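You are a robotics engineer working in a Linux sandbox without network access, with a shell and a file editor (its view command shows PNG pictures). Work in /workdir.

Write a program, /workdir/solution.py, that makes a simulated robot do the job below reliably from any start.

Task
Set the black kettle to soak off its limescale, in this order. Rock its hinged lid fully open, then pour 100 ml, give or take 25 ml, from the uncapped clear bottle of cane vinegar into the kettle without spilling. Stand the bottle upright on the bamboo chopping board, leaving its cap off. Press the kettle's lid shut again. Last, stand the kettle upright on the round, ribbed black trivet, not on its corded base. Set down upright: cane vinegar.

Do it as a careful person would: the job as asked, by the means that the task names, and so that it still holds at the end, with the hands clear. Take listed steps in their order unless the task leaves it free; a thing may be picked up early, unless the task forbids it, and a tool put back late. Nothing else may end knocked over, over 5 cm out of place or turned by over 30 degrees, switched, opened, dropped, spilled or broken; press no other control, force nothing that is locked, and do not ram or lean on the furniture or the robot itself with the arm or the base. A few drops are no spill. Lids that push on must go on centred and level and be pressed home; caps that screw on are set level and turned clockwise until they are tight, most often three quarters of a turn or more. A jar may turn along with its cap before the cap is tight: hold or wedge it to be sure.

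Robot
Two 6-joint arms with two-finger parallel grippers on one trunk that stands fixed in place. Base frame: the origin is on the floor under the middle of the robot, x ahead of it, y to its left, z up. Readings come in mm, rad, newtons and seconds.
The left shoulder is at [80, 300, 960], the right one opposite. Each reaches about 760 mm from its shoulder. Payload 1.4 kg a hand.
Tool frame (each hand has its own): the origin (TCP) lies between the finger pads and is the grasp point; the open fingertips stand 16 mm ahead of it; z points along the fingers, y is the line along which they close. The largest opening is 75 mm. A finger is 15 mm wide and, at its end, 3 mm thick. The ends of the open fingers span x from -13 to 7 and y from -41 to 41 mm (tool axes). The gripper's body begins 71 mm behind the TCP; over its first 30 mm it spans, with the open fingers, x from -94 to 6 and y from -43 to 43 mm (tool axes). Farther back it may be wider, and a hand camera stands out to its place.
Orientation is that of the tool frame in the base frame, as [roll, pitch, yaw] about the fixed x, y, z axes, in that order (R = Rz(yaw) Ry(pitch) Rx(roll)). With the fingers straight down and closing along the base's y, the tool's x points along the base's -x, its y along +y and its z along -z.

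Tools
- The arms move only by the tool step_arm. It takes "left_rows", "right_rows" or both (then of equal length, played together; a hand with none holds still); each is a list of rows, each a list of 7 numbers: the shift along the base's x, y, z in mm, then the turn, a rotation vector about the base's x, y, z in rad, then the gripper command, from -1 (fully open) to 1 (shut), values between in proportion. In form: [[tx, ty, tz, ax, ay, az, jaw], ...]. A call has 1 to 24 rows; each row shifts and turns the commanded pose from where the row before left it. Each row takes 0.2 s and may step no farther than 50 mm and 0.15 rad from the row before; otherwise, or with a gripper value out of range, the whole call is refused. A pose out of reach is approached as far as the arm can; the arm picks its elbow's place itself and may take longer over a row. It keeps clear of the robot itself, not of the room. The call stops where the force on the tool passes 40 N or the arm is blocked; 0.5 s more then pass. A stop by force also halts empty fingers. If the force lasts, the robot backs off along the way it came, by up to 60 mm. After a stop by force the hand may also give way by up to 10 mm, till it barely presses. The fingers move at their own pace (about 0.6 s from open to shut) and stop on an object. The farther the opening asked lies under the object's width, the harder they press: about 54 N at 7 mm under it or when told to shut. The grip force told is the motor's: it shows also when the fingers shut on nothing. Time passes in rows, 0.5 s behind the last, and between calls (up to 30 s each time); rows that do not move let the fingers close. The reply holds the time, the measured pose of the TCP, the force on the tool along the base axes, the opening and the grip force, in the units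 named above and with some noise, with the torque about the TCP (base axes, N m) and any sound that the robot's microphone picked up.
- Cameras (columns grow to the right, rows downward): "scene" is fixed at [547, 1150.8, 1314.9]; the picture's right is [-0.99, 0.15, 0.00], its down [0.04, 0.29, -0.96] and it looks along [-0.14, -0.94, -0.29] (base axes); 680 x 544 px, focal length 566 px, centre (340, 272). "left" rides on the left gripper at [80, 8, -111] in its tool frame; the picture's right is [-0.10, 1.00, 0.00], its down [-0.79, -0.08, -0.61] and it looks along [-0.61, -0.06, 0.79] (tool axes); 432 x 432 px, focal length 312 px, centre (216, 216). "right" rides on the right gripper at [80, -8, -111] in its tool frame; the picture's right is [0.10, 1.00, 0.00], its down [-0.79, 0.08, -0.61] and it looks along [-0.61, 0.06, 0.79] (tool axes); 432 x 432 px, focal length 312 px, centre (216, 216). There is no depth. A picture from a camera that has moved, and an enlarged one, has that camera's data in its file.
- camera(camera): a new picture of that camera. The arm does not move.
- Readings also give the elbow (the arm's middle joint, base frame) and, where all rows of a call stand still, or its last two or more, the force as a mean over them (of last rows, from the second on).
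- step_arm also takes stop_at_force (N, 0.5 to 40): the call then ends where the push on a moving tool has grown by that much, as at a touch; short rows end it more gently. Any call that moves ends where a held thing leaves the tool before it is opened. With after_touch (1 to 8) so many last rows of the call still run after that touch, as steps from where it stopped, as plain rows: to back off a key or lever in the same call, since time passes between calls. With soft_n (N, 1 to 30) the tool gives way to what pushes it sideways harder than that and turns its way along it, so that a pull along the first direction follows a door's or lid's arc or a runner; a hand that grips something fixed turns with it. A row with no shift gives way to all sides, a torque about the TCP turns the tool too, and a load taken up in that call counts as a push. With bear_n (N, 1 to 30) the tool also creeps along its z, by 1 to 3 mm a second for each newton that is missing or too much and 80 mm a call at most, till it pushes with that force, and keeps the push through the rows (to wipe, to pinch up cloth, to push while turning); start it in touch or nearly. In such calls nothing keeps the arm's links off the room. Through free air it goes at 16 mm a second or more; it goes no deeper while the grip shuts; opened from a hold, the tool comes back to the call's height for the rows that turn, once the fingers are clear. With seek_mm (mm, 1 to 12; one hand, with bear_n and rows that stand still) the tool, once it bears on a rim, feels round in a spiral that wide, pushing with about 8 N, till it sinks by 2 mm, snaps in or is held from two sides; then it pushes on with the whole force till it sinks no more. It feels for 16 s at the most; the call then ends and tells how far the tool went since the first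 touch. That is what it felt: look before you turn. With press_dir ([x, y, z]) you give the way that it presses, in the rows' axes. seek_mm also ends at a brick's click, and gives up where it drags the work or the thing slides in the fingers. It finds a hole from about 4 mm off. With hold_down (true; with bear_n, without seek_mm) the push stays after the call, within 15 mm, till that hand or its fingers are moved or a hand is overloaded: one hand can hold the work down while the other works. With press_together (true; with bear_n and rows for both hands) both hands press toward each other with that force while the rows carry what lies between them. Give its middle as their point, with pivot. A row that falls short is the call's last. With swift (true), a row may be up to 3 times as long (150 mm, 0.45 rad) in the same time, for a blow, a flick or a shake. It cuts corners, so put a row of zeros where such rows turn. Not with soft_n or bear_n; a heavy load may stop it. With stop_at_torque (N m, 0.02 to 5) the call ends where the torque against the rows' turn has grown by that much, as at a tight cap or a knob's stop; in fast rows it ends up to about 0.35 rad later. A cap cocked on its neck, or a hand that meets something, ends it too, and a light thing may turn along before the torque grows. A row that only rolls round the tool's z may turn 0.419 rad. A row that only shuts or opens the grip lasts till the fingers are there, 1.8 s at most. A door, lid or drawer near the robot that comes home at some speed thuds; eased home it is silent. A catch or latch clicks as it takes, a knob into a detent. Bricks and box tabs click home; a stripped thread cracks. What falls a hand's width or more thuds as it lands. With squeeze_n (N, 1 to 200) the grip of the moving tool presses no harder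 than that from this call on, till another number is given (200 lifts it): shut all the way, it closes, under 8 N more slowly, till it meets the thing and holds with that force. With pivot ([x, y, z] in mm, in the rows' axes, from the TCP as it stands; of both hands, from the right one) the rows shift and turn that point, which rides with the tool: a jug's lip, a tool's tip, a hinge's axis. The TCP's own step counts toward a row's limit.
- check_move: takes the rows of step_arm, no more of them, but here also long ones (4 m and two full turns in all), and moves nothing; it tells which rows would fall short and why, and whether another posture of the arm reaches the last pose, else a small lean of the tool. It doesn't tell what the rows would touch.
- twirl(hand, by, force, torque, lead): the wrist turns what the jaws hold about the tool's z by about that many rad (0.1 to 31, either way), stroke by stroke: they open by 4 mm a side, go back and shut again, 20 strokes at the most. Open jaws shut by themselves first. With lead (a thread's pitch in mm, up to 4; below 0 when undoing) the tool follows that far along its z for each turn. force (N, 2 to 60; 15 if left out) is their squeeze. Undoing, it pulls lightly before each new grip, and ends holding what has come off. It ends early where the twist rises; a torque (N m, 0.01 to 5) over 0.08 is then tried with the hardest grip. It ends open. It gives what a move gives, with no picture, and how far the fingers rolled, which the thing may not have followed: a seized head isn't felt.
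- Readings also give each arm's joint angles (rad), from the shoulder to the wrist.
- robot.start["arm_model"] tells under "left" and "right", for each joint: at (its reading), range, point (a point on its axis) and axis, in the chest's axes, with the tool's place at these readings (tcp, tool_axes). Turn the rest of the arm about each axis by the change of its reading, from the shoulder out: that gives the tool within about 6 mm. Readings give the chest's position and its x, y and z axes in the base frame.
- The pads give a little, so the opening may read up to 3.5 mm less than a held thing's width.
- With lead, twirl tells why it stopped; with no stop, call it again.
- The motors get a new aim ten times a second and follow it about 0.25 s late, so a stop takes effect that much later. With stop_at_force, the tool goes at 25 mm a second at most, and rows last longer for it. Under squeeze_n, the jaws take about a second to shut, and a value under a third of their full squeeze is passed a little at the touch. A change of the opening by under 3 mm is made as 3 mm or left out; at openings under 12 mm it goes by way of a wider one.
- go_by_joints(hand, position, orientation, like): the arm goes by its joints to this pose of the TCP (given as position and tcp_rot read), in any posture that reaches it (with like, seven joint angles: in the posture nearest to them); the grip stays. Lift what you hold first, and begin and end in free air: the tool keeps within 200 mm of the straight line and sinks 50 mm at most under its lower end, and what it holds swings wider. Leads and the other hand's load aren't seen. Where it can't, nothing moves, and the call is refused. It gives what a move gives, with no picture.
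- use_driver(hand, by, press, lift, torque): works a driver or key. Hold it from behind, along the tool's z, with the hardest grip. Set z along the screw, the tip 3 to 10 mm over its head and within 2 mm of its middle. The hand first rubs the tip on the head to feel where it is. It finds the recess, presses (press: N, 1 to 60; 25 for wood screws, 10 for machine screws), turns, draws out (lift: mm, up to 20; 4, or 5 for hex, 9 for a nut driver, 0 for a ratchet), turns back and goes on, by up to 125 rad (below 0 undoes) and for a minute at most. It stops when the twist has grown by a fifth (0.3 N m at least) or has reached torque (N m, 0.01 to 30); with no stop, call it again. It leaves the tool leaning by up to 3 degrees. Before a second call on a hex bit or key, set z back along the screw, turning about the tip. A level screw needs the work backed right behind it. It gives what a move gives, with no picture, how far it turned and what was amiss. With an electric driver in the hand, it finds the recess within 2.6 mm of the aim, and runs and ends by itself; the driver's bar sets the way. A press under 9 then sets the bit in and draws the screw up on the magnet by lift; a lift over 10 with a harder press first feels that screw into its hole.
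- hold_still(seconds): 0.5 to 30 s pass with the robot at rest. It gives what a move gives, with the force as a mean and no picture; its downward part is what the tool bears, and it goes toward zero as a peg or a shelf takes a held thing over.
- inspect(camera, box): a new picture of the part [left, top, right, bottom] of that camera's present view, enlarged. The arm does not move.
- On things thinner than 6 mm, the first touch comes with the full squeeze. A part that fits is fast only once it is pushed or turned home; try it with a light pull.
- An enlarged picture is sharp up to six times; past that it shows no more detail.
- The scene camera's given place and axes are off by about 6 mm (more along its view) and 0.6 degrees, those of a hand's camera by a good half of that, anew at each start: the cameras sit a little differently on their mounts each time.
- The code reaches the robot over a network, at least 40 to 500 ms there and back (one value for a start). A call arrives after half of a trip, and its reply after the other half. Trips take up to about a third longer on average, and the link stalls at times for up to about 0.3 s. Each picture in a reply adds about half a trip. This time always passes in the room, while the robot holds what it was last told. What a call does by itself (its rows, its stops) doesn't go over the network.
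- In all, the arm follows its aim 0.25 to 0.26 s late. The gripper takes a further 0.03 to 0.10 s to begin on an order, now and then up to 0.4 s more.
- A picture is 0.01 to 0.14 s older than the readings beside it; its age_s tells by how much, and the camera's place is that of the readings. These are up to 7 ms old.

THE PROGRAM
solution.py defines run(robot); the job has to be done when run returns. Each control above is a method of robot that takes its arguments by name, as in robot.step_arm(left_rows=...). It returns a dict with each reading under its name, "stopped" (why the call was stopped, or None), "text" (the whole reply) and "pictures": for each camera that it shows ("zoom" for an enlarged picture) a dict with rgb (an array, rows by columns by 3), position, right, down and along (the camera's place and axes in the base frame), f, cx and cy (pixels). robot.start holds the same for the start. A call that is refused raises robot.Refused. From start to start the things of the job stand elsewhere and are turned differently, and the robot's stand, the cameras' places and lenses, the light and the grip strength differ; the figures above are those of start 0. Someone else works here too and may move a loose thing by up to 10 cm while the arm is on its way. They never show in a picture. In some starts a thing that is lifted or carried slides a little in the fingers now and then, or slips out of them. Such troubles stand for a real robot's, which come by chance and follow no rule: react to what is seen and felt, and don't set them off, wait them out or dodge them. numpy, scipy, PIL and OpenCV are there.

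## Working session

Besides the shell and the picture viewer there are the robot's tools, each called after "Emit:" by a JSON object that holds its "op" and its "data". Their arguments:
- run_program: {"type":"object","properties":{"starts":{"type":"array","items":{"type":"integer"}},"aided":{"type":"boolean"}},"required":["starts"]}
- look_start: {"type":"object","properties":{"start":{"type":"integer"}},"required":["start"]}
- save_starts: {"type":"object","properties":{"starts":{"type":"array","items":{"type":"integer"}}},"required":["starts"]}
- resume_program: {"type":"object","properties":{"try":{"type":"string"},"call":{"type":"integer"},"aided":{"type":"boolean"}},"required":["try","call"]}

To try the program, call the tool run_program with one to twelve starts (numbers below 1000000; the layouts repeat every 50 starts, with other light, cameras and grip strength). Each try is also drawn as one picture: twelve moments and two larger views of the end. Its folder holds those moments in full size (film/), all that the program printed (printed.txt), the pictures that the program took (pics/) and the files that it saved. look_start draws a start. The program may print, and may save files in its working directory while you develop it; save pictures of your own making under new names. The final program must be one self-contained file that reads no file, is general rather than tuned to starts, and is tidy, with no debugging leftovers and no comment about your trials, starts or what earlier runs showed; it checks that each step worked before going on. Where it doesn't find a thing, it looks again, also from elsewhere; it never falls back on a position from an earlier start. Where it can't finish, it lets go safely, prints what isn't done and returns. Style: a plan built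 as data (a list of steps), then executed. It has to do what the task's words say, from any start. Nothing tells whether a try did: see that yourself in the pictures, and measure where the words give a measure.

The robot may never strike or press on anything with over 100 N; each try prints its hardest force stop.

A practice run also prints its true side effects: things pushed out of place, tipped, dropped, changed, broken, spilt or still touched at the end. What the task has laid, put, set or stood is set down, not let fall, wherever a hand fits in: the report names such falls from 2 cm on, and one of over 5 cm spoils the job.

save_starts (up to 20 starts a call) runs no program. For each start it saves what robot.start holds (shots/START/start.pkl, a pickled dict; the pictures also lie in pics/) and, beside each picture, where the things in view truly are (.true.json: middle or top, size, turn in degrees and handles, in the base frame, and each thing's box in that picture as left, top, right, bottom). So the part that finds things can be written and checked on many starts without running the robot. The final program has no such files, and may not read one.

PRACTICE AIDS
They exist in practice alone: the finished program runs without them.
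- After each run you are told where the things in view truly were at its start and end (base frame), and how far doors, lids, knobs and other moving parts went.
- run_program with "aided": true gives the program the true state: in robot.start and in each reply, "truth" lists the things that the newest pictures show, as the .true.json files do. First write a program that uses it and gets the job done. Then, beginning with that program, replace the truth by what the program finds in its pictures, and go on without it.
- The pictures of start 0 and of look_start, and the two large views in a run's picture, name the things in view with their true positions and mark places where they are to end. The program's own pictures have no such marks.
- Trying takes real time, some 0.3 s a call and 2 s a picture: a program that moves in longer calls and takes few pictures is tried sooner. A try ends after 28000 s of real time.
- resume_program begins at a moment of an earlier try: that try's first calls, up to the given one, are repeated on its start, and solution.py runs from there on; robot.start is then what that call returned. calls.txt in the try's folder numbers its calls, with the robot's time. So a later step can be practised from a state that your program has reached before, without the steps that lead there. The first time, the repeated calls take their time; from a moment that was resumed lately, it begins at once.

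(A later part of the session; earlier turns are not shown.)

```bash
cd /workdir && cp final_v1.py solution.py && wc -l solution.py src/*.py && cat src/arm.py
```

```text
  1578 solution.py
   241 src/arm.py
    69 src/dev.py
    54 src/dev2.py
    72 src/dev3.py
    76 src/dev4.py
   100 src/dev5.py
   276 src/eyes.py
   613 src/job.py
    46 src/kettle.py
    84 src/kin.py
   171 src/things.py
   201 src/vis.py
  3581 total


# ---------------------------------------------------------------- moving an arm

STIFFNESS = np.array([80.0, 80.0, 80.0, 10.0, 10.0, 10.0])
SAFE_LOW = np.maximum(LOW + 0.01, [-9, -9, 0.42, -9, -9, -9])
SAFE_HIGH = HIGH - 0.01
FINGER_BALLS = np.array([[-3, 2, 8, 9], [-5, 4, -10, 11], [-14, 6, -35, 16], [-25, 6, -58, 20]], float)
HAND_BALLS = np.array([[-20, 24, -88, 27], [-20, -24, -88, 27], [-68, 24, -88, 27], [-68, -24, -88, 27],
                       [-44, 0, -135, 38], [-44, 0, -170, 42], [40, 0, -115, 18], [80, 0, -116, 28]], float)


class Trouble(Exception):
    """A step did not go as planned."""


class Link:
    """The robot's controls, with the newest readings kept at hand."""

    def __init__(self, robot):
        self.robot, self.start, self.state = robot, robot.start, robot.start

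    def call(self, control, **arguments):
        try:
            reply = getattr(self.robot, control)(**arguments)
        except self.robot.Refused as refusal:
            with contextlib.suppress(self.robot.Refused):
                self.state = self.robot.hold_still(seconds=0.5)
            raise Trouble(f"{control} was refused: {refusal}") from refusal
        if "left_position" in reply:
            self.state = reply
        return reply


@dataclass
class Load:
    """A thing in the fingers: the tool's pose where it was taken, its own pose in the tool frame, the fingers' gap."""

    thing: object
    home: np.ndarray
    seat: np.ndarray
    gap: float


def pose_of_joints(hand, q):
    return frame(*forward(hand, q)[::-1])


def joints_of_pose(hand, pose):
    return inverse(hand, pose[:3, 3], pose[:3, :3])


def between(a, b, share):
    rot = turn(share * rotvec(b[:3, :3] @ a[:3, :3].T)) @ a[:3, :3]
    return frame(rot, a[:3, 3] + share * (b[:3, 3] - a[:3, 3]))


def apart(a, b):
    return np.linalg.norm(b[:3, 3] - a[:3, 3]), np.linalg.norm(rotvec(b[:3, :3] @ a[:3, :3].T))


def shifted(pose, shift):
    return frame(position=shift) @ pose


def drawn_back(pose, distance, rise=0.0):
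    return shifted(pose, rise * Z - distance * unit(pose[:3, 2] * (1, 1, 0)))


def sag(hand, q, weight, centre):
    """How far each joint gives under a weight (N) that hangs at a point of the tool frame."""
    points, axes, tcp, rot = chain(hand, q)
    torque = (np.cross(tcp + rot @ centre - points, -weight * Z) * axes).sum(1) / 1000
    return torque / STIFFNESS


def counter_post(height):
    """The counter and what lies on it up to some height, as one very wide post."""
    return [[10300.0, 0.0, COUNTER + height, 10000.0]]


def arm_balls(hand, q, fingers=True):
    """The centres and radii of balls that enclose the hand and the forearm."""
    points, _, tcp, rot = chain(hand, q)
    balls = HAND_BALLS
    if fingers:
        side = FINGER_BALLS + (0, 37.5, 0, 0)
        balls = np.vstack([balls, side, side * (1, -1, 1, 1)])
    forearm = [points[3] + share * (points[2] - points[3]) for share in (0, 0.3, 0.6, 1)]
    return np.vstack([tcp + balls[:, :3] @ rot.T, forearm]), np.r_[balls[:, 3], [42] * 4]


def clearance(hand, q, posts, fingers=True):
    """The distance between the arm and each of some upright posts (x, y, top, radius)."""
    centres, radii = arm_balls(hand, q, fingers)
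    aside = np.linalg.norm(centres[:, None, :2] - posts[:, :2], axis=2) - posts[:, 3]
    above = centres[:, 2:] - posts[:, 2]
    distance = np.hypot(np.maximum(aside, 0), np.maximum(above, 0)) + np.minimum(np.maximum(aside, above), 0)
    return (distance - radii[:, None]).min(0)


class Arm:
    """One arm. Poses are true ones: 'offsets' is what the camera has shown the joints' readings to be off by."""

    def __init__(self, link, hand):
        self.link, self.hand = link, hand
        self.offsets, self.trim = np.zeros(6), np.zeros(6)
        self.load, self.weight, self.centre, self.way_out = None, 0.0, np.zeros(3), None
        self.jaw, self.order = -1.0, self.read()
        self.goal = self.pose()

    def reading(self, name):
        return self.link.state[f"{self.hand}_{name}"]

    def read(self):
        return frame(Rotation.from_euler("xyz", self.reading("tcp_rot")).as_matrix(), self.reading("position"))

    def joints(self):
        return joints_of_pose(self.hand, self.read())

    def pose(self, change=0.0):
        return pose_of_joints(self.hand, self.joints() + self.offsets + change)

    def correct(self, change):
        self.goal = pose_of_joints(self.hand, joints_of_pose(self.hand, self.goal) + change)
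        self.offsets = self.offsets + change

    def radial(self, point):
        return np.degrees(np.arctan2(*(point - BASE[self.hand])[1::-1]))

    def order_for(self, pose, share=1.0):
        q = joints_of_pose(self.hand, pose) - self.offsets
        return q + self.trim - sag(self.hand, q, share * self.weight, self.centre)

    def room(self, pose):
        """How far the joints stay from their limits at a pose (rad); below 0 it is out of reach."""
        q = joints_of_pose(self.hand, pose)
        if np.linalg.norm(forward(self.hand, q)[0] - pose[:3, 3]) > 0.5:
            return -1.0
        return min((q - self.offsets - SAFE_LOW).min(), (SAFE_HIGH - q + self.offsets).min())

    def clear(self, pose, posts, fingers=True):
        return clearance(self.hand, joints_of_pose(self.hand, pose), posts, fingers).min()

    def parts(self):
        """Convex parts that enclose the arm and its load as they are now."""
        corners = np.vstack([ring(1.0, -0.6, 6), ring(1.0, 0.6, 6)])
        centres, radii = arm_balls(self.hand, self.joints() + self.offsets)
        balls = [centre + radius * corners for centre, radius in zip(centres, radii)]
        return balls + (self.load.thing.parts(*[self.pose() @ self.load.seat] * 2) if self.load else [])

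    def send(self, orders, step=40.0, swing=0.12, **options):
        """Run through joint orders in rows of at most so many mm and rad."""
        poses = [self.order]
        for q in orders:
            start, end = poses[-1], pose_of_joints(self.hand, np.clip(q, SAFE_LOW, SAFE_HIGH))
            length, angle = apart(start, end)
            count = max(1, int(np.ceil(max(length / step, angle / swing))))
            poses += [between(start, end, (k + 1) / count) for k in range(count)]
        rows = [[*(b - a)[:3, 3].tolist(), *rotvec(b[:3, :3] @ a[:3, :3].T).tolist(), self.jaw]
                for a, b in zip(poses, poses[1:])]
        for first in range(0, len(rows), 24):
            try:
                reply = self.link.call("step_arm", **{f"{self.hand}_rows": rows[first:first + 24]}, **options)
            except Trouble:
                self.order = min(poses[first:first + 25], key=lambda pose: np.dot(apart(pose, self.read()), (1, 200)))
                self.goal = self.pose()
                raise
            self.order = poses[min(first + 24, len(rows))]
            if reply["stopped"] or "out of reach" in reply["text"]:
                self.order, self.goal, self.trim = self.read(), self.pose(), np.zeros(6)
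                if not reply["stopped"]:
                    self.anchor(self.order_for(self.goal))
                raise Trouble(f"the {self.hand} arm stopped: {reply['stopped'] or 'out of reach'}")

    def line(self, poses, step=40.0, swing=0.12):
        """Poses along straight lines from the present goal through the given ones."""
        path = [self.goal]
        for end in poses:
            length, angle = apart(path[-1], end)
            count = max(1, int(np.ceil(max(length / step, angle / swing))))
            path += [between(path[-1], end, (k + 1) / count) for k in range(count)]
        return path[1:]

    def follow(self, poses, step=30.0, swing=0.1, **options):
        path = self.line(poses, step, swing)
        self.goal = path[-1]
        self.send([self.order_for(pose) for pose in path], min(49.0, 2 * step), min(0.148, 2 * swing), **options)

    def travel(self, pose, posts):
        """Go by the joints, on the shortest of a few routes that keeps clear of the posts."""
        def steps(stops):
            return [a + (b - a) * (k + 1) / count for a, b in zip(stops, stops[1:])
                    for count in [int(np.abs(b - a).max() / 0.08) + 1] for k in range(count)]

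        def detours(q):
            stops = [q - (0, 0.2, 0, 0, 0, 0), q - (0, 0.45, 0, 0, 0, 0), np.r_[q[0], -0.45, 1.3, 1.4, 0, 0]]
            ahead = [(chain(self.hand, stop)[0][-1] - BASE[self.hand]) @ heading(stop[0]) for stop in stops]
            return [[]] + [[stop] for stop, wrist in zip(stops, ahead) if wrist > 30]

        start, end = joints_of_pose(self.hand, self.goal), joints_of_pose(self.hand, pose)
        routes = sorted((steps([start, *a, *b, end]) for a in detours(start) for b in detours(end)), key=len)
        first, last = (clearance(self.hand, q, posts) - 6 for q in (start, end))

        def spare(route):
            gain = 2.0 * np.arange(len(route))[:, None]
            wanted = np.minimum(np.minimum(first + gain, last + gain[::-1]), 35)
            return (np.array([clearance(self.hand, q, posts) for q in route]) - wanted).min()

        route = next((route for route in routes if spare(route) >= 0), None) or max(routes, key=spare)
        self.link.note("route", self, route, spare(route), posts)
        self.goal, self.trim = pose, np.zeros(6)
        self.send([q - self.offsets for q in route], 49.0, 0.148)

    def retrim(self, share):
        """Take up a share of what the soft joints are short of the goal."""
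        self.trim = self.trim + share * (joints_of_pose(self.hand, self.goal) - self.offsets - self.joints())

    def settle(self, within=1.5, tries=3):
        for _ in range(tries):
            length, angle = apart(self.pose(), self.goal)
            if length < within and angle < within / 120:
                break
            self.retrim(0.9)
            self.send([self.order_for(self.goal)], 12.0, 0.05)

    def anchor(self, order):
        """Give the arm a joint order as an absolute pose, so that no error is left over from earlier rows."""
        pose = pose_of_joints(self.hand, np.clip(order, SAFE_LOW, SAFE_HIGH))
        self.link.call("go_by_joints", hand=self.hand, position=pose[:3, 3].tolist(),
                       orientation=Rotation.from_matrix(pose[:3, :3]).as_euler("xyz").tolist(),
                       like=list(self.reading("joint angles")))
        self.order = pose

    def grip(self, jaw, **options):
        """Open or shut the fingers; returns their gap."""
        self.jaw = float(jaw)
        reply = self.link.call("step_arm", **{f"{self.hand}_rows": [[0.0] * 6 + [self.jaw]]}, **options)
        if "out of reach" in reply["text"]:
            self.anchor(joints_of_pose(self.hand, self.order))
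        return self.reading("finger_gap")
```

```bash
cd /workdir && sed -n 1,420p src/job.py
```

```text
# ---------------------------------------------------------------- the job

REST = {"left": frame(aim(70, 46), (125, 478, 1200)), "right": frame(aim(0, 46), (250, -300, 1200))}
LOOKOUTS = {"left": [frame(aim(-30, 60), (265, 182, 1190)), frame(aim(5, 60), (295, 320, 1190))],
            "right": [frame(aim(20, 60), (282, -219, 1190))]}
CLUTTER, CARRY = 100.0, 30.0
NECK, BELLY, HANDLE_GRIP = 178.0, 88.0, np.array([125.0, 0, 102])
KETTLE_WEIGHT, BOTTLE_WEIGHT, NEWTONS_PER_ML = 11.8, 0.15, 0.0097
WANTED_ML, LEEWAY_ML = 100.0, 25.0
# How much (ml) the bottle's shape keeps back at each tilt (degrees).
TILTS = np.array([70.0, 74, 77, 80, 83, 86, 88, 90, 92, 94, 96])
KEPT_ML = np.array([349.0, 328, 302, 261, 207, 151, 114, 79, 48, 22, 7])


def ranked(*choices):
    """All combinations of some lists of choices, those from the fronts of the lists first."""
    combinations = sorted(itertools.product(*map(enumerate, choices)), key=lambda c: sum(rank for rank, _ in c))
    return [[value for _, value in combination] for combination in combinations]


def choose(arm, path_of, options, posts, least, fingers=True):
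    """The first path that the arm can follow at some distance from the posts."""
    for option in options:
        path = path_of(*option)
        if all(arm.room(pose) > 0.03 and arm.clear(pose, posts, fingers) > least for pose in path):
            return path
    raise Trouble(f"the {arm.hand} arm has no clear way")


def grip_at(point, yaw, pitch, depth=0.0):
    rot = aim(yaw, pitch)
    return frame(rot, point + depth * rot[:, 2])


def riding(pose, start, end):
    """Where a pose goes that is fixed to something which moves from start to end."""
    return end @ np.linalg.inv(start) @ pose


def at_height(pose, height):
    return shifted(pose, (height - pose[2, 3]) * Z)


def tilt_of(pose):
    return np.degrees(np.arccos(np.clip(pose[2, 2], -1, 1)))


def tilt_keeping(content):
    return np.interp(-content, -KEPT_ML, TILTS)


def aside(a, b):
    """The distance between two places, seen from above."""
    return np.linalg.norm(a[:2] - b[:2])


class Job:
    def __init__(self, link):
        self.link, self.scene = link, SceneCamera(link)
        self.left, self.right = Arm(link, "left"), Arm(link, "right")
        self.eyes = {arm: HandCamera(link, arm) for arm in (self.right, self.left)}
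        self.kettle, self.bottle, self.trivet = Kettle(), Bottle(), Trivet()
        self.things = [self.kettle, self.bottle, self.trivet]
        self.sightings, self.alarms, self.spot = {}, 0, None
        self.scale, self.tare, self.full, self.content, self.lags = None, None, None, 220.0, [2.0]

    # ---- getting about and looking

    def posts(self, clutter=25.0, without=None):
        known = [thing for thing in self.things if thing.pose is not None and thing is not without]
        return np.vstack([counter_post(clutter)] + [thing.posts() for thing in known])

    def level_at(self, place):
        """The height of what a thing stands on at a place."""
        on_trivet = self.trivet.pose is not None and aside(place, self.trivet.place()) < 85
        on_board = self.spot is not None and aside(place, self.spot) < 85
        return COUNTER + LEDGE * (on_trivet or on_board)

    def rest(self, arm):
        if apart(arm.goal, REST[arm.hand])[0] > 40:
            arm.travel(REST[arm.hand], self.posts(CLUTTER))

    def get_ready(self):
        for arm, eye in self.eyes.items():
            arm.follow([shifted(arm.goal, X * min(0.0, 245 - arm.goal[0, 3]))])
            arm.travel(frame(aim(0, 46), (250, BASE[arm.hand][1], 1200)), self.posts(0))
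            eye.calibrate()
            self.rest(arm)

    def from_lookouts(self, arm, seek):
        """The first thing that seek makes of a hand's pictures of the counter, or None."""
        found = None
        for pose in LOOKOUTS[arm.hand]:
            arm.travel(pose, self.posts(CLUTTER))
            found = seek(self.eyes[arm].take())
            if found is not None:
                break
        self.rest(arm)
        return found

    def survey(self):
        """Find every thing: with the scene camera or, where that fails, with the hands' cameras."""
        self.sightings = {}
        for thing in self.things:
            if thing is self.trivet and self.kettle.place()[2] > COUNTER:
                continue
            found = self.sightings[thing] = self.scene.find(thing)
            for arm in self.eyes:
                found = found or self.from_lookouts(arm, lambda p: recognise(search(p, thing), lambda _: p, SHAKY))
            if not found:
                raise Trouble(f"the {thing.name} is not to be seen")
            found.stand(COUNTER if thing is self.trivet else self.level_at(found.place()))
            self.scene.calibrate([sighting for sighting in self.sightings.values() if sighting])
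            thing.pose, thing.lid, thing.doubt = found.pose, found.lid, 12.0 if self.sightings[thing] else 25.0
        for thing, sighting in self.sightings.items():
            thing.pose = (sighting or thing).pose
        self.link.note("survey", [t for t in self.sightings.values() if t])

    def covering(self, thing):
        """The parts of the arms and of the other things, which may hide some of a thing from the scene camera."""
        left_out = [thing] + [arm.load.thing for arm in self.eyes if arm.load]
        others = [other for other in (self.kettle, self.bottle) if other not in left_out]
        parts = [other.parts(*other.seen_from(np.eye(4))) for other in others] + [arm.parts() for arm in self.eyes]
        return sum(parts, [])

    def check_unmoved(self, thing):
        """Make sure with the scene camera that nobody has moved a thing since it was last sighted."""
        sighting = self.alarms < 3 and self.sightings.get(thing)
        if sighting and self.scene.shift_since(sighting, self.covering(thing)) > 18:
            self.alarms += 1
            raise Trouble(f"the {thing.name} is not where it was last seen")

    def view(self, arm, thing, distance, elevation):
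        """Look at the whole of a thing with a hand's camera."""
        target = thing.centre()

        def path_of(round_by, lower, farther):
            yaw, down = arm.radial(target) + round_by, elevation - lower
            eye = target - (distance + farther) * aim(yaw, down)[:, 2]
            return [frame(aim(yaw, down + 38), eye) @ frame(position=-self.eyes[arm].mount[:3, 3])]

        options = ranked((0, 10, -10, 20, -20), (0, 6, -6, 12, -12, 18), (0, 30, -30, 60, 90, 130))
        arm.travel(choose(arm, path_of, options, self.posts(60), 30)[0], self.posts(CLUTTER))
        if thing.has_front and thing.doubt:
            self.eyes[arm].find_front(thing)
        self.eyes[arm].look(thing, max(thing.doubt, 12.0), 0.15)

    def make_sure_of(self, *things):
        for thing in things:
            if thing.doubt:
                self.view(self.right, thing, 335, 30 if thing is self.trivet else 25)

    # ---- taking hold and letting go

    def reach(self, arm, thing, grip, stops, jaw=-1.0):
        """Bring the open fingers to a grip, looking at the thing from each stop (distance back, rise) on the way."""
        relative = np.linalg.inv(thing.pose) @ grip
        arm.jaw = jaw
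        for k, stop in enumerate(stops):
            pose = drawn_back(thing.pose @ relative, *stop)
            if k:
                arm.way_out = (jaw, *stops[0])
                arm.follow([pose], 15)
            else:
                arm.travel(pose, self.posts(CLUTTER))
            arm.settle(2.0 if k else 5.0)
            self.eyes[arm].look(thing, 4.0 if k else 7.0, 0.03)
        arm.follow([thing.pose @ relative], 10)
        arm.settle(1.2)

    def pinch(self, arm, squeeze, least, most):
        gap = arm.grip(1, squeeze_n=squeeze)
        self.link.note("pinch", arm)
        if not least < gap < most:
            raise Trouble(f"the {arm.hand} fingers closed to {gap:.0f} mm")

    def take_up(self, arm, thing, weight):
        seat = np.linalg.inv(arm.goal) @ thing.pose
        arm.load = Load(thing, arm.goal, seat, arm.reading("finger_gap"))
        arm.weight, arm.centre = weight, carry(seat, 0.6 * thing.middle * Z)

    def holds(self, arm):
        return abs(arm.reading("finger_gap") - arm.load.gap) < arm.load.thing.taper

    def check_held(self, arm):
        if not self.holds(arm):
            raise Trouble(f"the {arm.load.thing.name} has slipped from its grip")

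    def check_seat(self, arm, most):
        """Make sure that the load is in the fingers and has slid no more than so many mm."""
        self.check_held(arm)
        self.eyes[arm].look_at_load()
        if apart(arm.load.home @ arm.load.seat, arm.load.thing.pose)[0] > most:
            raise Trouble(f"the {arm.load.thing.name} has slid in the fingers")

    def let_go(self, arm):
        """Open the fingers and draw them back the way they came."""
        if arm.load:
            thing = arm.load.thing
            thing.pose = arm.pose() @ arm.load.seat
            thing.stand(self.level_at(thing.place()))
        arm.load, arm.weight = None, 0.0
        if arm.way_out:
            jaw, back, rise = arm.way_out
            arm.grip(jaw)
            arm.goal, arm.trim, arm.way_out = arm.pose(), np.zeros(6), None
            arm.follow([drawn_back(arm.goal, 0.4 * back, 0.5 * rise), drawn_back(arm.goal, back, rise)], 15)
        arm.jaw = -1.0

    def put_back(self, arm):
        """Stand a load where it came from. A kettle that has slipped is only lowered where it is."""
        if arm.load and arm.load.thing is self.bottle and self.holds(arm):
            self.stand_bottle(arm, arm.load.home)
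        elif arm.load and arm.load.thing is self.kettle and arm.reading("finger_gap") > 8:
            if self.holds(arm) and aside(arm.goal[:3, 3], arm.load.home[:3, 3]) > 10:
                self.haul(arm, arm.load.home)
            self.lower_kettle(arm, at_height(arm.goal, arm.load.home[2, 3]))
        self.let_go(arm)

    def withdraw(self):
        """Put back what is held, let go, and take both hands out of the way."""
        for arm in self.eyes:
            for action in (self.put_back, self.put_back, self.let_go, self.rest):
                with contextlib.suppress(Trouble):
                    action(arm)

    # ---- the kettle and its lid

    def kettle_errand(self):
        """The turn and the shift that would put the kettle close by the trivet, with its handle to the right."""
        away = self.kettle.place() - self.trivet.place()
        shift = away * (212 / np.linalg.norm(away) - 1)
        return wrap(np.radians(self.right.radial(self.kettle.place() + shift) - 98) - self.kettle.yaw()), shift

    def walk_kettle(self, angle, shift):
        """Turn the kettle by the knob of its shut lid. Twisting it to and fro lets it shift without tipping."""
        arm, kettle = self.right, self.kettle
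        twists = int(np.clip(np.linalg.norm(shift) / 22 - abs(angle) + 0.6, 0, 4))
        shift = shift * min(1.0, 25 * (abs(angle) + twists) / np.linalg.norm(shift))

        def path_of(pitch, round_by, share):
            end = 1.04 * share * angle
            turns = np.array([0, end] + [end - np.copysign(0.5, angle), end] * twists)
            run = np.r_[0, np.cumsum(np.abs(np.diff(turns)))]
            knob = carry(kettle.pose, KNOB)
            grip = grip_at(knob, arm.radial(knob) - np.degrees(turns.min() + turns.max()) / 2 + round_by, pitch, -5)
            marks = np.union1d(run, np.arange(0, run[-1], 0.1))[1:]
            steps = [np.r_[shift[:2] * share * mark / run[-1], np.interp(mark, run, turns)] for mark in marks]
            path = [riding(grip, kettle.pose, kettle.moved(step)) for step in steps]
            return [drawn_back(grip, 80, 25), grip, *path, drawn_back(path[-1], 80, 25)]

        options = [[*option, share] for share in (1, 0.7, 0.45)
                   for option in ranked((34, 38, 42, 30, 46), (0, 8, -8, 16, -16, 24, -24))]
        _, grip, *path, _ = choose(arm, path_of, options, self.posts(), 8, fingers=False)
        planned = kettle.pose
        self.reach(arm, kettle, grip, [(80, 25), (12, 8)])
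        self.pinch(arm, 200, 17, 28)
        self.take_up(arm, kettle, 0.0)
        try:
            arm.follow([riding(pose, planned, kettle.pose) for pose in path], 12, 0.07)
        finally:
            self.let_go(arm)
        self.eyes[arm].look(kettle, 8.0, 0.12)

    def turn_kettle(self):
        """Leave the kettle so that the right hand can work its lid and its handle."""
        self.make_sure_of(self.trivet, self.kettle)
        for _ in range(7):
            angle, shift = self.kettle_errand()
            self.link.note("errand", angle, shift)
            if abs(angle) < 0.17 and np.linalg.norm(shift) < 16:
                return
            self.walk_kettle(angle / np.ceil(abs(angle) / 1.3), shift)
        raise Trouble("the kettle does not turn")

    def swing_lid(self, angle):
        """Take the lid by its knob and lead it round its hinge."""
        arm, kettle = self.right, self.kettle
        self.make_sure_of(kettle)

        def path_of(pitch, round_by):
            grip = grip_at(KNOB, 90 + round_by, pitch, -4)
            count = int(abs(angle - kettle.lid) / 0.07) + 2
            path = [kettle.pose @ lid_frame(a) @ grip for a in np.linspace(kettle.lid, angle, count)]
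            return [drawn_back(path[0], 80, 25), *path, drawn_back(path[-1], 80, 25)]

        options = ranked((30, 34, 26, 38, 42), (0, 8, -8, 16, -16, 24, -24))
        posts = np.vstack([self.posts(without=kettle), kettle.at(kettle.pose).posts()])
        _, grip, *path, _ = choose(arm, path_of, options, posts, 5, fingers=False)
        planned = kettle.pose
        self.reach(arm, kettle, grip, [(80, 15), (15, 0)] if kettle.lid > 0.5 else [(80, 25), (12, 8)])
        self.pinch(arm, 25, 8, 28)
        arm.follow([riding(pose, planned, kettle.pose) for pose in path], 8, 0.07)
        kettle.lid = np.clip(angle, 0, LID_OPEN)

    def open_lid(self):
        if self.kettle.lid < 0.2:
            self.turn_kettle()
        self.swing_lid(LID_OPEN + 0.07)
        self.let_go(self.right)
        self.eyes[self.right].look(self.kettle, 6.0, 0.05, 0.1)
        if self.kettle.lid < LID_OPEN - 0.1:
            raise Trouble("the lid is not fully open")

    def shut_lid(self):
        arm = self.right
        self.view(arm, self.kettle, 360, 20)
        self.swing_lid(0.0)
        shut = arm.goal
        arm.follow([shifted(shut, -35 * Z)], 8)
        arm.follow([shut], 15)
        self.let_go(arm)
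        self.eyes[arm].look(self.kettle, 6.0, 0.05, 0.1)
        if self.kettle.lid > 0.06:
            raise Trouble("the lid is not shut")

    def haul(self, arm, end):
        """Lift the kettle and bring it over where the tool's pose would stand it, in short steps.
        The soft arm lags so far under this weight that it can stop in the air only when it goes by its joints."""
        height = end[2, 3] + COUNTER + LEDGE + CARRY - (end @ arm.load.seat)[2, 3]
        for pose in arm.line([at_height(arm.goal, height), at_height(end, height)], 16):
            arm.goal = pose
            arm.anchor(arm.order_for(pose))
            self.link.note("hauled", arm)
            self.check_held(arm)
            arm.retrim(0.5)

    def lower_kettle(self, arm, end):
        """Ease the kettle down till the arm bears none of its weight and leans on the handle lightly."""
        arm.goal, arm.trim = end, np.zeros(6)
        arm.send([arm.order_for(shifted(end, -20 * Z), 0.0)], 49, 0.148, stop_at_force=40)
        self.link.note("down", arm)

    def kettle_to_trivet(self):
        arm, kettle = self.right, self.kettle
        self.make_sure_of(self.trivet, kettle)
        target = self.trivet.landing()
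        if aside(kettle.place(), target) < 25:
            return

        def path_of(pitch, round_by, spin):
            grip = kettle.pose @ grip_at(HANDLE_GRIP, 90 + round_by, pitch, 8)
            stood = nudged(kettle.pose, np.r_[target - kettle.place(), 0, 0, np.radians(spin)])
            down = riding(grip, kettle.pose, stood)
            return [drawn_back(grip, 80, 15), grip, shifted(grip, 130 * Z), shifted(down, 130 * Z), down,
                    drawn_back(down, 80, 15)]

        turning = arm.radial(target) - arm.radial(kettle.place())
        options = ranked((20, 24, 28), (0, -6, 6), turning + np.array([-10, 0, -25, 15]))
        _, grip, _, _, down, _ = choose(arm, path_of, options, self.posts(10, kettle), 15)
        end = riding(kettle.pose, grip, down)
        self.reach(arm, kettle, grip, [(80, 15), (40, 5)], -0.4)
        self.pinch(arm, 200, 15, 30)
        self.check_unmoved(self.trivet)
        self.take_up(arm, kettle, KETTLE_WEIGHT)
        for share in (0.3, 0.6, 0.9):
            arm.anchor(arm.order_for(arm.goal, share))
        self.haul(arm, arm.goal)
        self.check_seat(arm, 22)
        down = end @ np.linalg.inv(arm.load.seat)
        self.haul(arm, down)
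        self.lower_kettle(arm, down)
        sunk = down[2, 3] - arm.pose()[2, 3]
        self.let_go(arm)
        if sunk > 11:
            self.trivet.pose = None
            raise Trouble("the trivet is not under the kettle")
        self.eyes[arm].look(kettle, 8.0)
        self.rest(arm)
        if aside(kettle.place(), target) > 25:
            raise Trouble("the kettle is off the middle of the trivet")

    # ---- the bottle

    def lift_bottle(self, arm, height):
        self.take_up(arm, self.bottle, BOTTLE_WEIGHT + NEWTONS_PER_ML * self.content)
        arm.send([arm.order_for(arm.goal, share) for share in (0.25, 0.5, 0.75, 1)], 10, 0.04)
        arm.follow([shifted(arm.goal, height * Z)], 8)
        arm.settle(4.0, 2)

    def stand_bottle(self, arm, end, stand=None):
        """Bring the bottle to where the tool's pose would stand it, and lower it till it rests there."""
        foot = riding(self.bottle.pose, arm.load.home, end)[:3, 3]
        end = shifted(end, foot - (end @ arm.load.seat)[:3, 3])
        height = end[2, 3] + COUNTER + LEDGE + CARRY - foot[2]
        arm.follow([at_height(arm.goal, max(height, arm.goal[2, 3])), at_height(end, height)], 18)
        arm.settle(5.0, 2)
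        if stand:
            self.check_unmoved(stand)
        arm.follow([shifted(end, 10 * Z)], 6)
        gaps = [np.inf] * 4 + [(arm.pose() @ arm.load.seat)[2, 3] - foot[2]]
        for rise in range(6, -60, -4):
            arm.follow([shifted(end, rise * Z)], 2)
            gaps.append((arm.pose() @ arm.load.seat)[2, 3] - foot[2])
            self.link.note("sink", rise, gaps[-2] - gaps[-1], gaps[-1])
            if gaps[-3 if gaps[-1] < 7 else -6] - gaps[-1] < 2.8:
                break
        self.link.note("down", arm)
        if gaps[-1] > 15:
            raise Trouble("something is under the bottle")

    def release_bottle(self, arm):
        self.let_go(arm)
        self.eyes[arm].look(self.bottle, 10.0)
        self.rest(arm)

    def carry_bottle(self, target, stand=None):
        """With the left hand, take the bottle by its neck and stand it at a place."""
        arm, bottle = self.left, self.bottle
        self.rest(self.right)
        self.view(arm, bottle, 290, 15)
        neck, height = bottle.place() + NECK * Z, COUNTER + LEDGE + CARRY + NECK

        def path_of(pitch, round_by):
            grip = grip_at(neck, arm.radial(neck) + round_by, pitch)
            end = grip_at(target + NECK * Z, arm.radial(target) + round_by, pitch)
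            over = [between(at_height(grip, height), at_height(end, height), t) for t in (0, 0.5, 1)]
            return [drawn_back(grip, 90, 15), grip, *over, end, drawn_back(end, 90, 15)]
```

```bash
cd /workdir && sed -n 420,620p src/job.py; cat src/dev5.py; cat mk.sh res.py
```

```text
            return [drawn_back(grip, 90, 15), grip, *over, end, drawn_back(end, 90, 15)]

        options = ranked((12, 8, 16, 4, 20, 0, 25, -4, 30, -8), (0, 10, -10, 20, -20))
        _, grip, *_, end, _ = choose(arm, path_of, options, self.posts(20, bottle), 15)
        self.reach(arm, bottle, grip, [(90, 15), (30, 0)])
        self.pinch(arm, 30, 20, 32)
        self.lift_bottle(arm, height - neck[2])
        self.check_seat(arm, 10)
        self.stand_bottle(arm, end, stand)
        self.release_bottle(arm)
        if aside(bottle.place(), target) > 30:
            raise Trouble("the bottle does not stand where it should")

    def bottle_to_trivet(self):
        self.make_sure_of(self.trivet)
        if aside(self.bottle.place(), self.trivet.landing()) > 30:
            self.carry_bottle(self.trivet.landing(), self.trivet)

    def bottle_to_board(self):
        if self.spot is None:
            self.spot = free_spot(self.scene.take(), self.trivet.place())
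        if self.spot is None:
            self.spot = self.from_lookouts(self.left, lambda picture: free_spot(picture, self.trivet.place()))
        if self.spot is None:
            raise Trouble("no free place on the chopping board is to be seen")
        self.link.note("spot", self.spot)
        if aside(self.bottle.place(), self.spot) > 30:
            self.carry_bottle(self.spot)

    # ---- weighing and pouring

    def belly_grip(self, foot):
        arm = self.right

        def path_of(pitch, round_by):
            grip = grip_at(foot + BELLY * Z, arm.radial(foot) + round_by, pitch, 2)
            return [drawn_back(grip, 100, 15), grip, shifted(grip, 90 * Z)]

        options = ranked((18, 21, 24, 27, 30), (0, -8, 8, -16, 16, -24, 24))
        return choose(arm, path_of, options, self.posts(18, self.bottle), 12)[1]

    def weigh(self):
        """The load on the right hand (N, but for a constant), from how far its soft joints give.
        Coming to the same place from above and from below cancels their friction."""
        arm = self.right
        arm.trim = np.zeros(6)
        arm.follow([self.scale], 20)
        order, dither, gives = arm.order_for(self.scale), np.array([0, 0.03, 0.03, 0.06, 0, 0]), []
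        arm.anchor(order)
        for side in [-1] + [1, -1] * 4:
            arm.send([order + side * share * dither for share in (0.6, 1, 0.75, 0.5, 0.25, 0, 0)], 49, 0.148)
            gives.append(arm.joints() - order)
        per_newton = sag("right", joints_of_pose("right", self.scale), 1.0, np.zeros(3))
        trust = STIFFNESS * per_newton * (0, 1, 1, 1, 0, 0)
        self.link.note("weigh", np.array(gives[1:]), per_newton, trust)
        return np.mean(gives[1:], 0) @ trust / (per_newton @ trust)

    def weigh_empty_hand(self):
        self.make_sure_of(self.trivet)
        self.scale = shifted(self.belly_grip(self.trivet.landing()), 55 * Z)
        self.right.travel(self.scale, self.posts(CLUTTER))
        self.tare = self.weigh()

    def weigh_bottle(self):
        """How much is in the held bottle (ml)."""
        weight = self.weigh() - self.tare
        self.check_seat(self.right, 22)
        self.right.weight = weight
        return (weight - BOTTLE_WEIGHT) / NEWTONS_PER_ML

    def pour_down_to(self, wish):
        """One go. The flow stops some degrees behind what the bottle's shape would say; weighing shows that lag."""
        reached = self.tip(tilt_keeping(wish) + np.mean(self.lags))
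        weighed = self.weigh_bottle()
        self.lags.append(reached - tilt_keeping(weighed))
        by_shape = np.interp(reached - np.mean(self.lags), TILTS, KEPT_ML)
        self.content = (weighed + min(by_shape, self.content)) / 2
        self.link.note("poured", self.full, self.content, reached, self.lags[-1], weighed)

    def tip(self, tilt):
        """Tip the bottle over the kettle's mouth, let it run till it stops, and right it. Returns the tilt reached."""
        arm, kettle, seat = self.right, self.kettle, self.right.load.seat
        facing = np.arctan2(*self.scale[1::-1, 2])
        upright = turn(Z * (facing - np.arctan2(*arm.load.home[1::-1, 2]))) @ self.bottle.pose[:3, :3]

        def pose_at(degrees, yaw):
            a, along = np.radians(degrees), heading(yaw)
            rot = turn(along * a) @ turn(Z * (yaw - facing)) @ upright
            height = max(60, 67 / np.tan(a) + 29 / np.sin(a) + 28)
            lip = kettle.place() + (RIM + height) * Z - 20 * np.cross(along, Z)
            return frame(rot, lip - rot @ (LIP * Z)) @ np.linalg.inv(seat)

        def path_of(round_by):
            yaw = kettle.yaw() + np.radians(90 + round_by)
            poses = [pose_at(degrees, yaw) for degrees in (55, 62, 68, tilt - 6, tilt - 3, tilt)]
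            return [at_height(between(self.scale, poses[0], 0.4), poses[0][2, 3]), *poses]

        options = ranked((0, 8, -8, 16, -16, 24, -24))
        *lead, nearer, near, last = choose(arm, path_of, options, self.posts(without=self.bottle), -3, fingers=False)
        try:
            arm.follow(lead, 20, 0.09)
            arm.settle(3.0)
            self.check_unmoved(kettle)
            arm.follow([nearer, near], 6, 0.012)
            behind = tilt - 3 - tilt_of(arm.pose() @ seat)
            axis = unit(np.cross(Z, (last @ seat)[:3, 2]))
            arm.follow([nudged(last, np.r_[0, 0, 0, axis * np.radians(behind)])], 4, 0.007)
            for _ in range(5):
                self.link.call("hold_still", seconds=1)
            self.link.note("tip", arm, seat, tilt)
            return tilt_of(arm.pose() @ seat)
        finally:
            now = tilt_of(arm.pose() @ seat)
            arm.follow([pose for pose in lead[::-1] if tilt_of(pose @ seat) < now] + [self.scale], 20, 0.07)

    def pour(self):
        """Pour in two or three goes, weighing the bottle before and after each."""
        arm, kettle, bottle = self.right, self.kettle, self.bottle
        self.bottle_to_trivet()
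        self.view(arm, kettle, 335, 25)
        if kettle.lid < LID_OPEN - 0.15:
            self.open_lid()
        self.sightings[kettle] = self.scene.confirm(kettle, self.covering(kettle), 40.0)
        self.view(arm, bottle, 290, 15)
        self.reach(arm, bottle, self.belly_grip(bottle.place()), [(100, 15), (50, 0)])
        self.pinch(arm, 28, 50, 61)
        self.lift_bottle(arm, 50)
        self.check_seat(arm, 12)
        self.content = (self.weigh_bottle() + self.weigh_bottle()) / 2
        self.full = self.full or self.content
        for _ in range(6):
            missing = WANTED_ML - (self.full - self.content)
            if missing < 12:
                break
            self.pour_down_to(self.content - (60 if missing > 85 else missing - 3))
        self.stand_bottle(arm, arm.load.home)
        self.release_bottle(arm)
        poured = self.full - self.content
        if poured < WANTED_ML - LEEWAY_ML:
            raise Trouble(f"only {poured:.0f} ml have run out")
        print(f"Poured {poured:.0f} ml by weight" + ", which is too much" * bool(poured > WANTED_ML + LEEWAY_ML))

    def check_result(self):
        self.view(self.right, self.kettle, 335, 25)
        if self.kettle.lid > 0.2:
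            self.shut_lid()
        self.kettle_to_trivet()
        self.rest(self.right)
        if aside(self.bottle.place(), self.spot) > 50:
            self.bottle_to_board()
        elif self.bottle.doubt == 0 and not self.scene.confirm(self.bottle, [], 20.0):
            raise Trouble("the bottle is not where it was stood")


# ---------------------------------------------------------------- the plan

TRIES = 10
PLAN = [
    ("take the hands out of the view", Job.get_ready),
    ("find the kettle, the bottle and the trivet", Job.survey),
    ("turn the kettle so that its lid and handle are in reach", Job.turn_kettle),
    ("rock the lid fully open", Job.open_lid),
    ("weigh the empty pouring hand", Job.weigh_empty_hand),
    ("pass the bottle to the pouring hand by way of the trivet", Job.bottle_to_trivet),
    ("pour 100 ml of vinegar into the kettle", Job.pour),
    ("stand the bottle on the chopping board", Job.bottle_to_board),
    ("press the lid shut", Job.shut_lid),
    ("stand the kettle on the trivet", Job.kettle_to_trivet),
    ("see that all stands where it should", Job.check_result),
]


def carry_out(job, words, step):
    """Try a step until its checks pass. After any trouble the hands withdraw and everything is looked at anew."""
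    for attempt in range(TRIES):
        try:
            if attempt and step is not Job.survey:
                job.survey()
            step(job)
            return True
        except (Trouble, ValueError, IndexError, cv2.error) as trouble:
            print(f"Trouble with '{words}': {trouble}")
            job.link.note("trouble")
            job.withdraw()
    return False


def run(robot):
    job = Job(Link(robot))
    for number, (words, step) in enumerate(PLAN):
        if not carry_out(job, words, step):
            print("Not done: " + "; ".join(words for words, _ in PLAN[number:]))
            return
    print("Done")

import pickle, traceback
PEEK=True
def kaxis(T): return np.array(T['kettle']['centre'][:2])-28*heading(np.radians(T['kettle']['yaw']))[:2]
NOTES=[]
def out(*a): NOTES.append(' '.join(str(v) for v in a))
class DevLink(Link):
    def __init__(s, robot):
        super().__init__(robot); s.log = [('start', {}, dict(robot.start), {})]; s.n = 0; s.job=None
    def call(s, name, **kw):
        t0=__import__('time').time(); r = super().call(name, **kw); s.n += 1; dt=__import__('time').time()-t0
        if dt>7: out('  slow',s.n,name,len(kw.get('right_rows',[])),'%.0f s real'%dt,'%.1f sim'%(r.get('t',0)-s.log[-1][2].get('t',0)))
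        if r.get('stopped') or 'out of reach' in r['text']: out('  !!', s.n, r.get('stopped') or 'out of reach')
        if 'heard' in r['text']: out('  heard', s.n, [l for l in r['text'].split('\n') if 'heard' in l])
        s.log.append((name, kw, dict(r), {}))
        return r
    def mark(s, tag=''):
        j=s.job; st={'job':{k:v for k,v in j.__dict__.items() if k not in ('link','scene','left','right','eyes','kettle','trivet','bottle','things','sightings')}}
        st['ss']={k.name:(v.pose,v.lid,v.view) for k,v in j.sightings.items() if v}
        for k in ('left','right','kettle','trivet','bottle'): st[k]={a:b for a,b in getattr(j,k).__dict__.items() if a not in ('link','body','cover','picture','load')}
        for a,e in j.eyes.items(): st['eye'+a.hand]={k:v for k,v in e.__dict__.items() if k not in ('link','arm')}
        st['scene']=j.scene.whole.pose; w=dict(s.start['pictures']['scene']); w['rgb']=w['rgb'].shape; st['whole']=w
        s.log[-1][3]['state']=pickle.dumps(st); out('MARK', s.n, 't', s.state['t'], tag)
    def save(s):
        o = []
        for name, kw, r, cmd in s.log:
            r = dict(r); r['pictures'] = {c: {k: (cv2.imencode('.png', v)[1] if k == 'rgb' else v) for k, v in p.items()} for c, p in (r.get('pictures') or {}).items()}
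            o.append((name, kw, r, cmd))
        pickle.dump(o, open('log.pkl', 'wb')); open('notes.txt','w').write('\n'.join(NOTES)+'\n')
    def truth(s):
        T = {}
        for _, _, r, _ in s.log:
            for x in r.get('truth') or []: T[x['name'] + ('_top' if 'top' in x else '')] = x
        return T
    def err(s,t):
        T=s.truth(); k={'bottle':'cane vinegar bottle'}.get(t.name,t.name)
        if k not in T: return ''
        c=kaxis(T) if k=='kettle' else T[k]['centre'][:2]
        return f"err {(t.place()[:2]-c).round()} tilt {T[k]['tilt']}"+(' yaw %.0f lid %.0f/%s'%(np.degrees(wrap(t.yaw()-np.radians(T[k]['yaw']))),np.degrees(t.lid),T.get('kettle lid',{}).get('now')) if k=='kettle' else '')
    def overlay(s,pic,tc,thing):
        im=cv2.resize((255*(pic.rgb/255.)**.75).astype(np.uint8),None,fx=1.5,fy=1.5,interpolation=cv2.INTER_CUBIC)
        h=cv2.resize(pic.seen,im.shape[1::-1])<.5; im[h]=im[h]*0.8+np.array([0,0,50])
        for m,c in zip(thing.marks(tc),[(255,0,0),(255,128,0),(255,255,0),(255,255,0),(255,0,255)]):
            if len(m.points):
                for p in placed(pic,m,tc)[0]: cv2.circle(im,tuple(int(round(v)) for v in np.clip((p+.5)*1.5-.5,-999,2999)),1,c,-1)
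        cv2.imwrite('o%03d_%s.jpg'%(s.n,thing.name),im[:,:,::-1])
    def peek(s,P,half=150):
        s.job.scene.zoom(np.asarray(P)+np.array([(a,0,b) for a in (-1,1) for b in (-1,1)])*half)
    def note(s,tag,*a):
        if tag=='look':
            pic,tc,t,x,spread,share=a; s.overlay(pic,tc,t); s.log[-1][3]['fit']=(t.name,tc,np.packbits(pic.seen>.5))
            out('   look',s.n,t.name,'share %.2f'%share,'x',(x/spread).round(1),s.err(t.at(t.moved(x[6:]),t.lid+x[9])))
        elif tag=='seat':
            pic,tc,t,x,share=a; s.overlay(pic,tc,t); out('   seat',s.n,'share %.2f'%share,x[:3].round(1),np.degrees(x[3:]).round(1))
        elif tag=='survey':
            for t in a[0]: out('   survey',s.n,t.name,'%.2f'%t.share,t.place().round(),s.err(t)); s.overlay(t.picture,(t.view,t.view@lid_frame(t.lid)),t)
        elif tag=='route':
            arm,route,spare,posts=a; c=min(clearance(arm.hand,q,posts[1:]).min() for q in route) if len(posts)>1 else 99
            if spare<0 or c<20: out('   route',s.n,arm.hand,len(route),'spare %.0f things %.0f'%(spare,c))
        elif tag=='unmoved':
            f,t=a; out('   unmoved',s.n,t.name,f and ('%.2f'%f.share,(f.place()-t.place()).round()))
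            if f: s.overlay(f.picture,(f.view,f.view@lid_frame(f.lid)),f)
        elif tag in ('pinch','down'):
            say(a[0],tag)
            if PEEK and tag=='down': s.peek((a[0].pose()@a[0].load.seat)[:3,3]+80*Z,130); t=a[0].load.thing; out('     ',s.err(t.at(a[0].pose()@a[0].load.seat)),'foot %.0f'%(a[0].pose()@a[0].load.seat)[2,3])
        elif tag=='hauled':
            T=s.truth().get('kettle'); e=a[0].pose(); out('   hauled',s.n,e[:3,3].round(),(e-a[0].goal)[:3,3].round(),a[0].reading('finger_gap'),T and (T['centre'],T['tilt']))
        elif tag=='weigh':
            g,pn,tr=a; W=g@tr/(pn@tr); m=(W[0::2]+W[1::2])/2
            out('   weigh',s.n,'%.3f sd %.3f'%(m.mean(),m.std(ddof=1)),'joints',(g[:,1:4]/pn[1:4]).mean(0),'band %.2f'%((W[0::2]-W[1::2]).mean()/2))
        elif tag=='tip':
            arm,held,tilt=a; say(arm,'tip %.1f at %.2f'%(tilt,tilt_of(arm.pose()@held)))
            if PEEK:
                s.peek(s.job.kettle.place()+Z*230,170); b=s.truth().get('cane vinegar bottle')
                if b: out('     true tilt',b['tilt'],'err',(carry(arm.pose()@held,101.5*Z)-b['centre']).round())
        elif tag=='sink':
            if not NOTES[-1].startswith('   sink'): out('   sink',s.n)
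            NOTES[-1]+=' %d:%.1f(%.0f)'%a
        elif tag=='trouble': out('TROUBLE',s.n,[f.name for f in traceback.extract_tb(__import__('sys').exc_info()[2])][1:],__import__('sys').exc_info()[1]); s.call('camera',camera='scene')
        else: out('  ',tag,s.n,*[np.round(v,2) if isinstance(v,(float,np.ndarray)) else v for v in a])
def say(a, tag=''):
    e = a.pose(); g = a.goal
    out('  ',tag,a.link.n, 't', a.link.state['t'], 'p', e[:3, 3].round(), 'off', (e - g)[:3, 3].round(1), np.degrees(rotvec(e[:3, :3] @ g[:3, :3].T)).round(1), 'lag %.0f' % apart(a.read(), a.order)[0], 'gap', a.reading('finger_gap'),'ofs',np.degrees(a.offsets).round(1))
def main(d,j,first=0,last=99):
    for words,step in PLAN[first:last]:
        if not carry_out(j,words,step): print('NOT DONE',words); return
        d.mark(step.__name__)
def run(robot):
    np.set_printoptions(precision=2, suppress=True, linewidth=220)
    d = DevLink(robot); st=pickle.loads(STATE) if 'STATE' in globals() else None
    if st: w=st['whole']; w['rgb']=np.zeros(w['rgb'],np.uint8); d.start={'pictures':{'scene':w}}
    j=d.job=Job(d)
    if st:
        j.__dict__.update(st['job']); j.scene.whole.pose=st['scene']
        for k in ('left','right','kettle','trivet','bottle'): getattr(j,k).__dict__.update(st[k])
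        for a,e in j.eyes.items(): e.__dict__.update(st['eye'+a.hand])
        for k,v in st['ss'].items(): t=j.sightings[getattr(j,k)]=getattr(j,k).at(*v[:2]); t.view=v[2]
    try: main(d, j, *globals().get('STEPS',()))
    except Exception: traceback.print_exc(file=__import__('sys').stdout)
    finally: d.save()
#!/bin/bash
cat src/kin.py src/vis.py src/arm.py src/things.py src/eyes.py src/job.py src/dev5.py "$@" > solution.py
import pickle,sys
L=pickle.load(open(f'/workdir/runs/{sys.argv[1]}/log.pkl','rb'))
print('STATE=',repr(L[int(sys.argv[2])][3]['state']))
```

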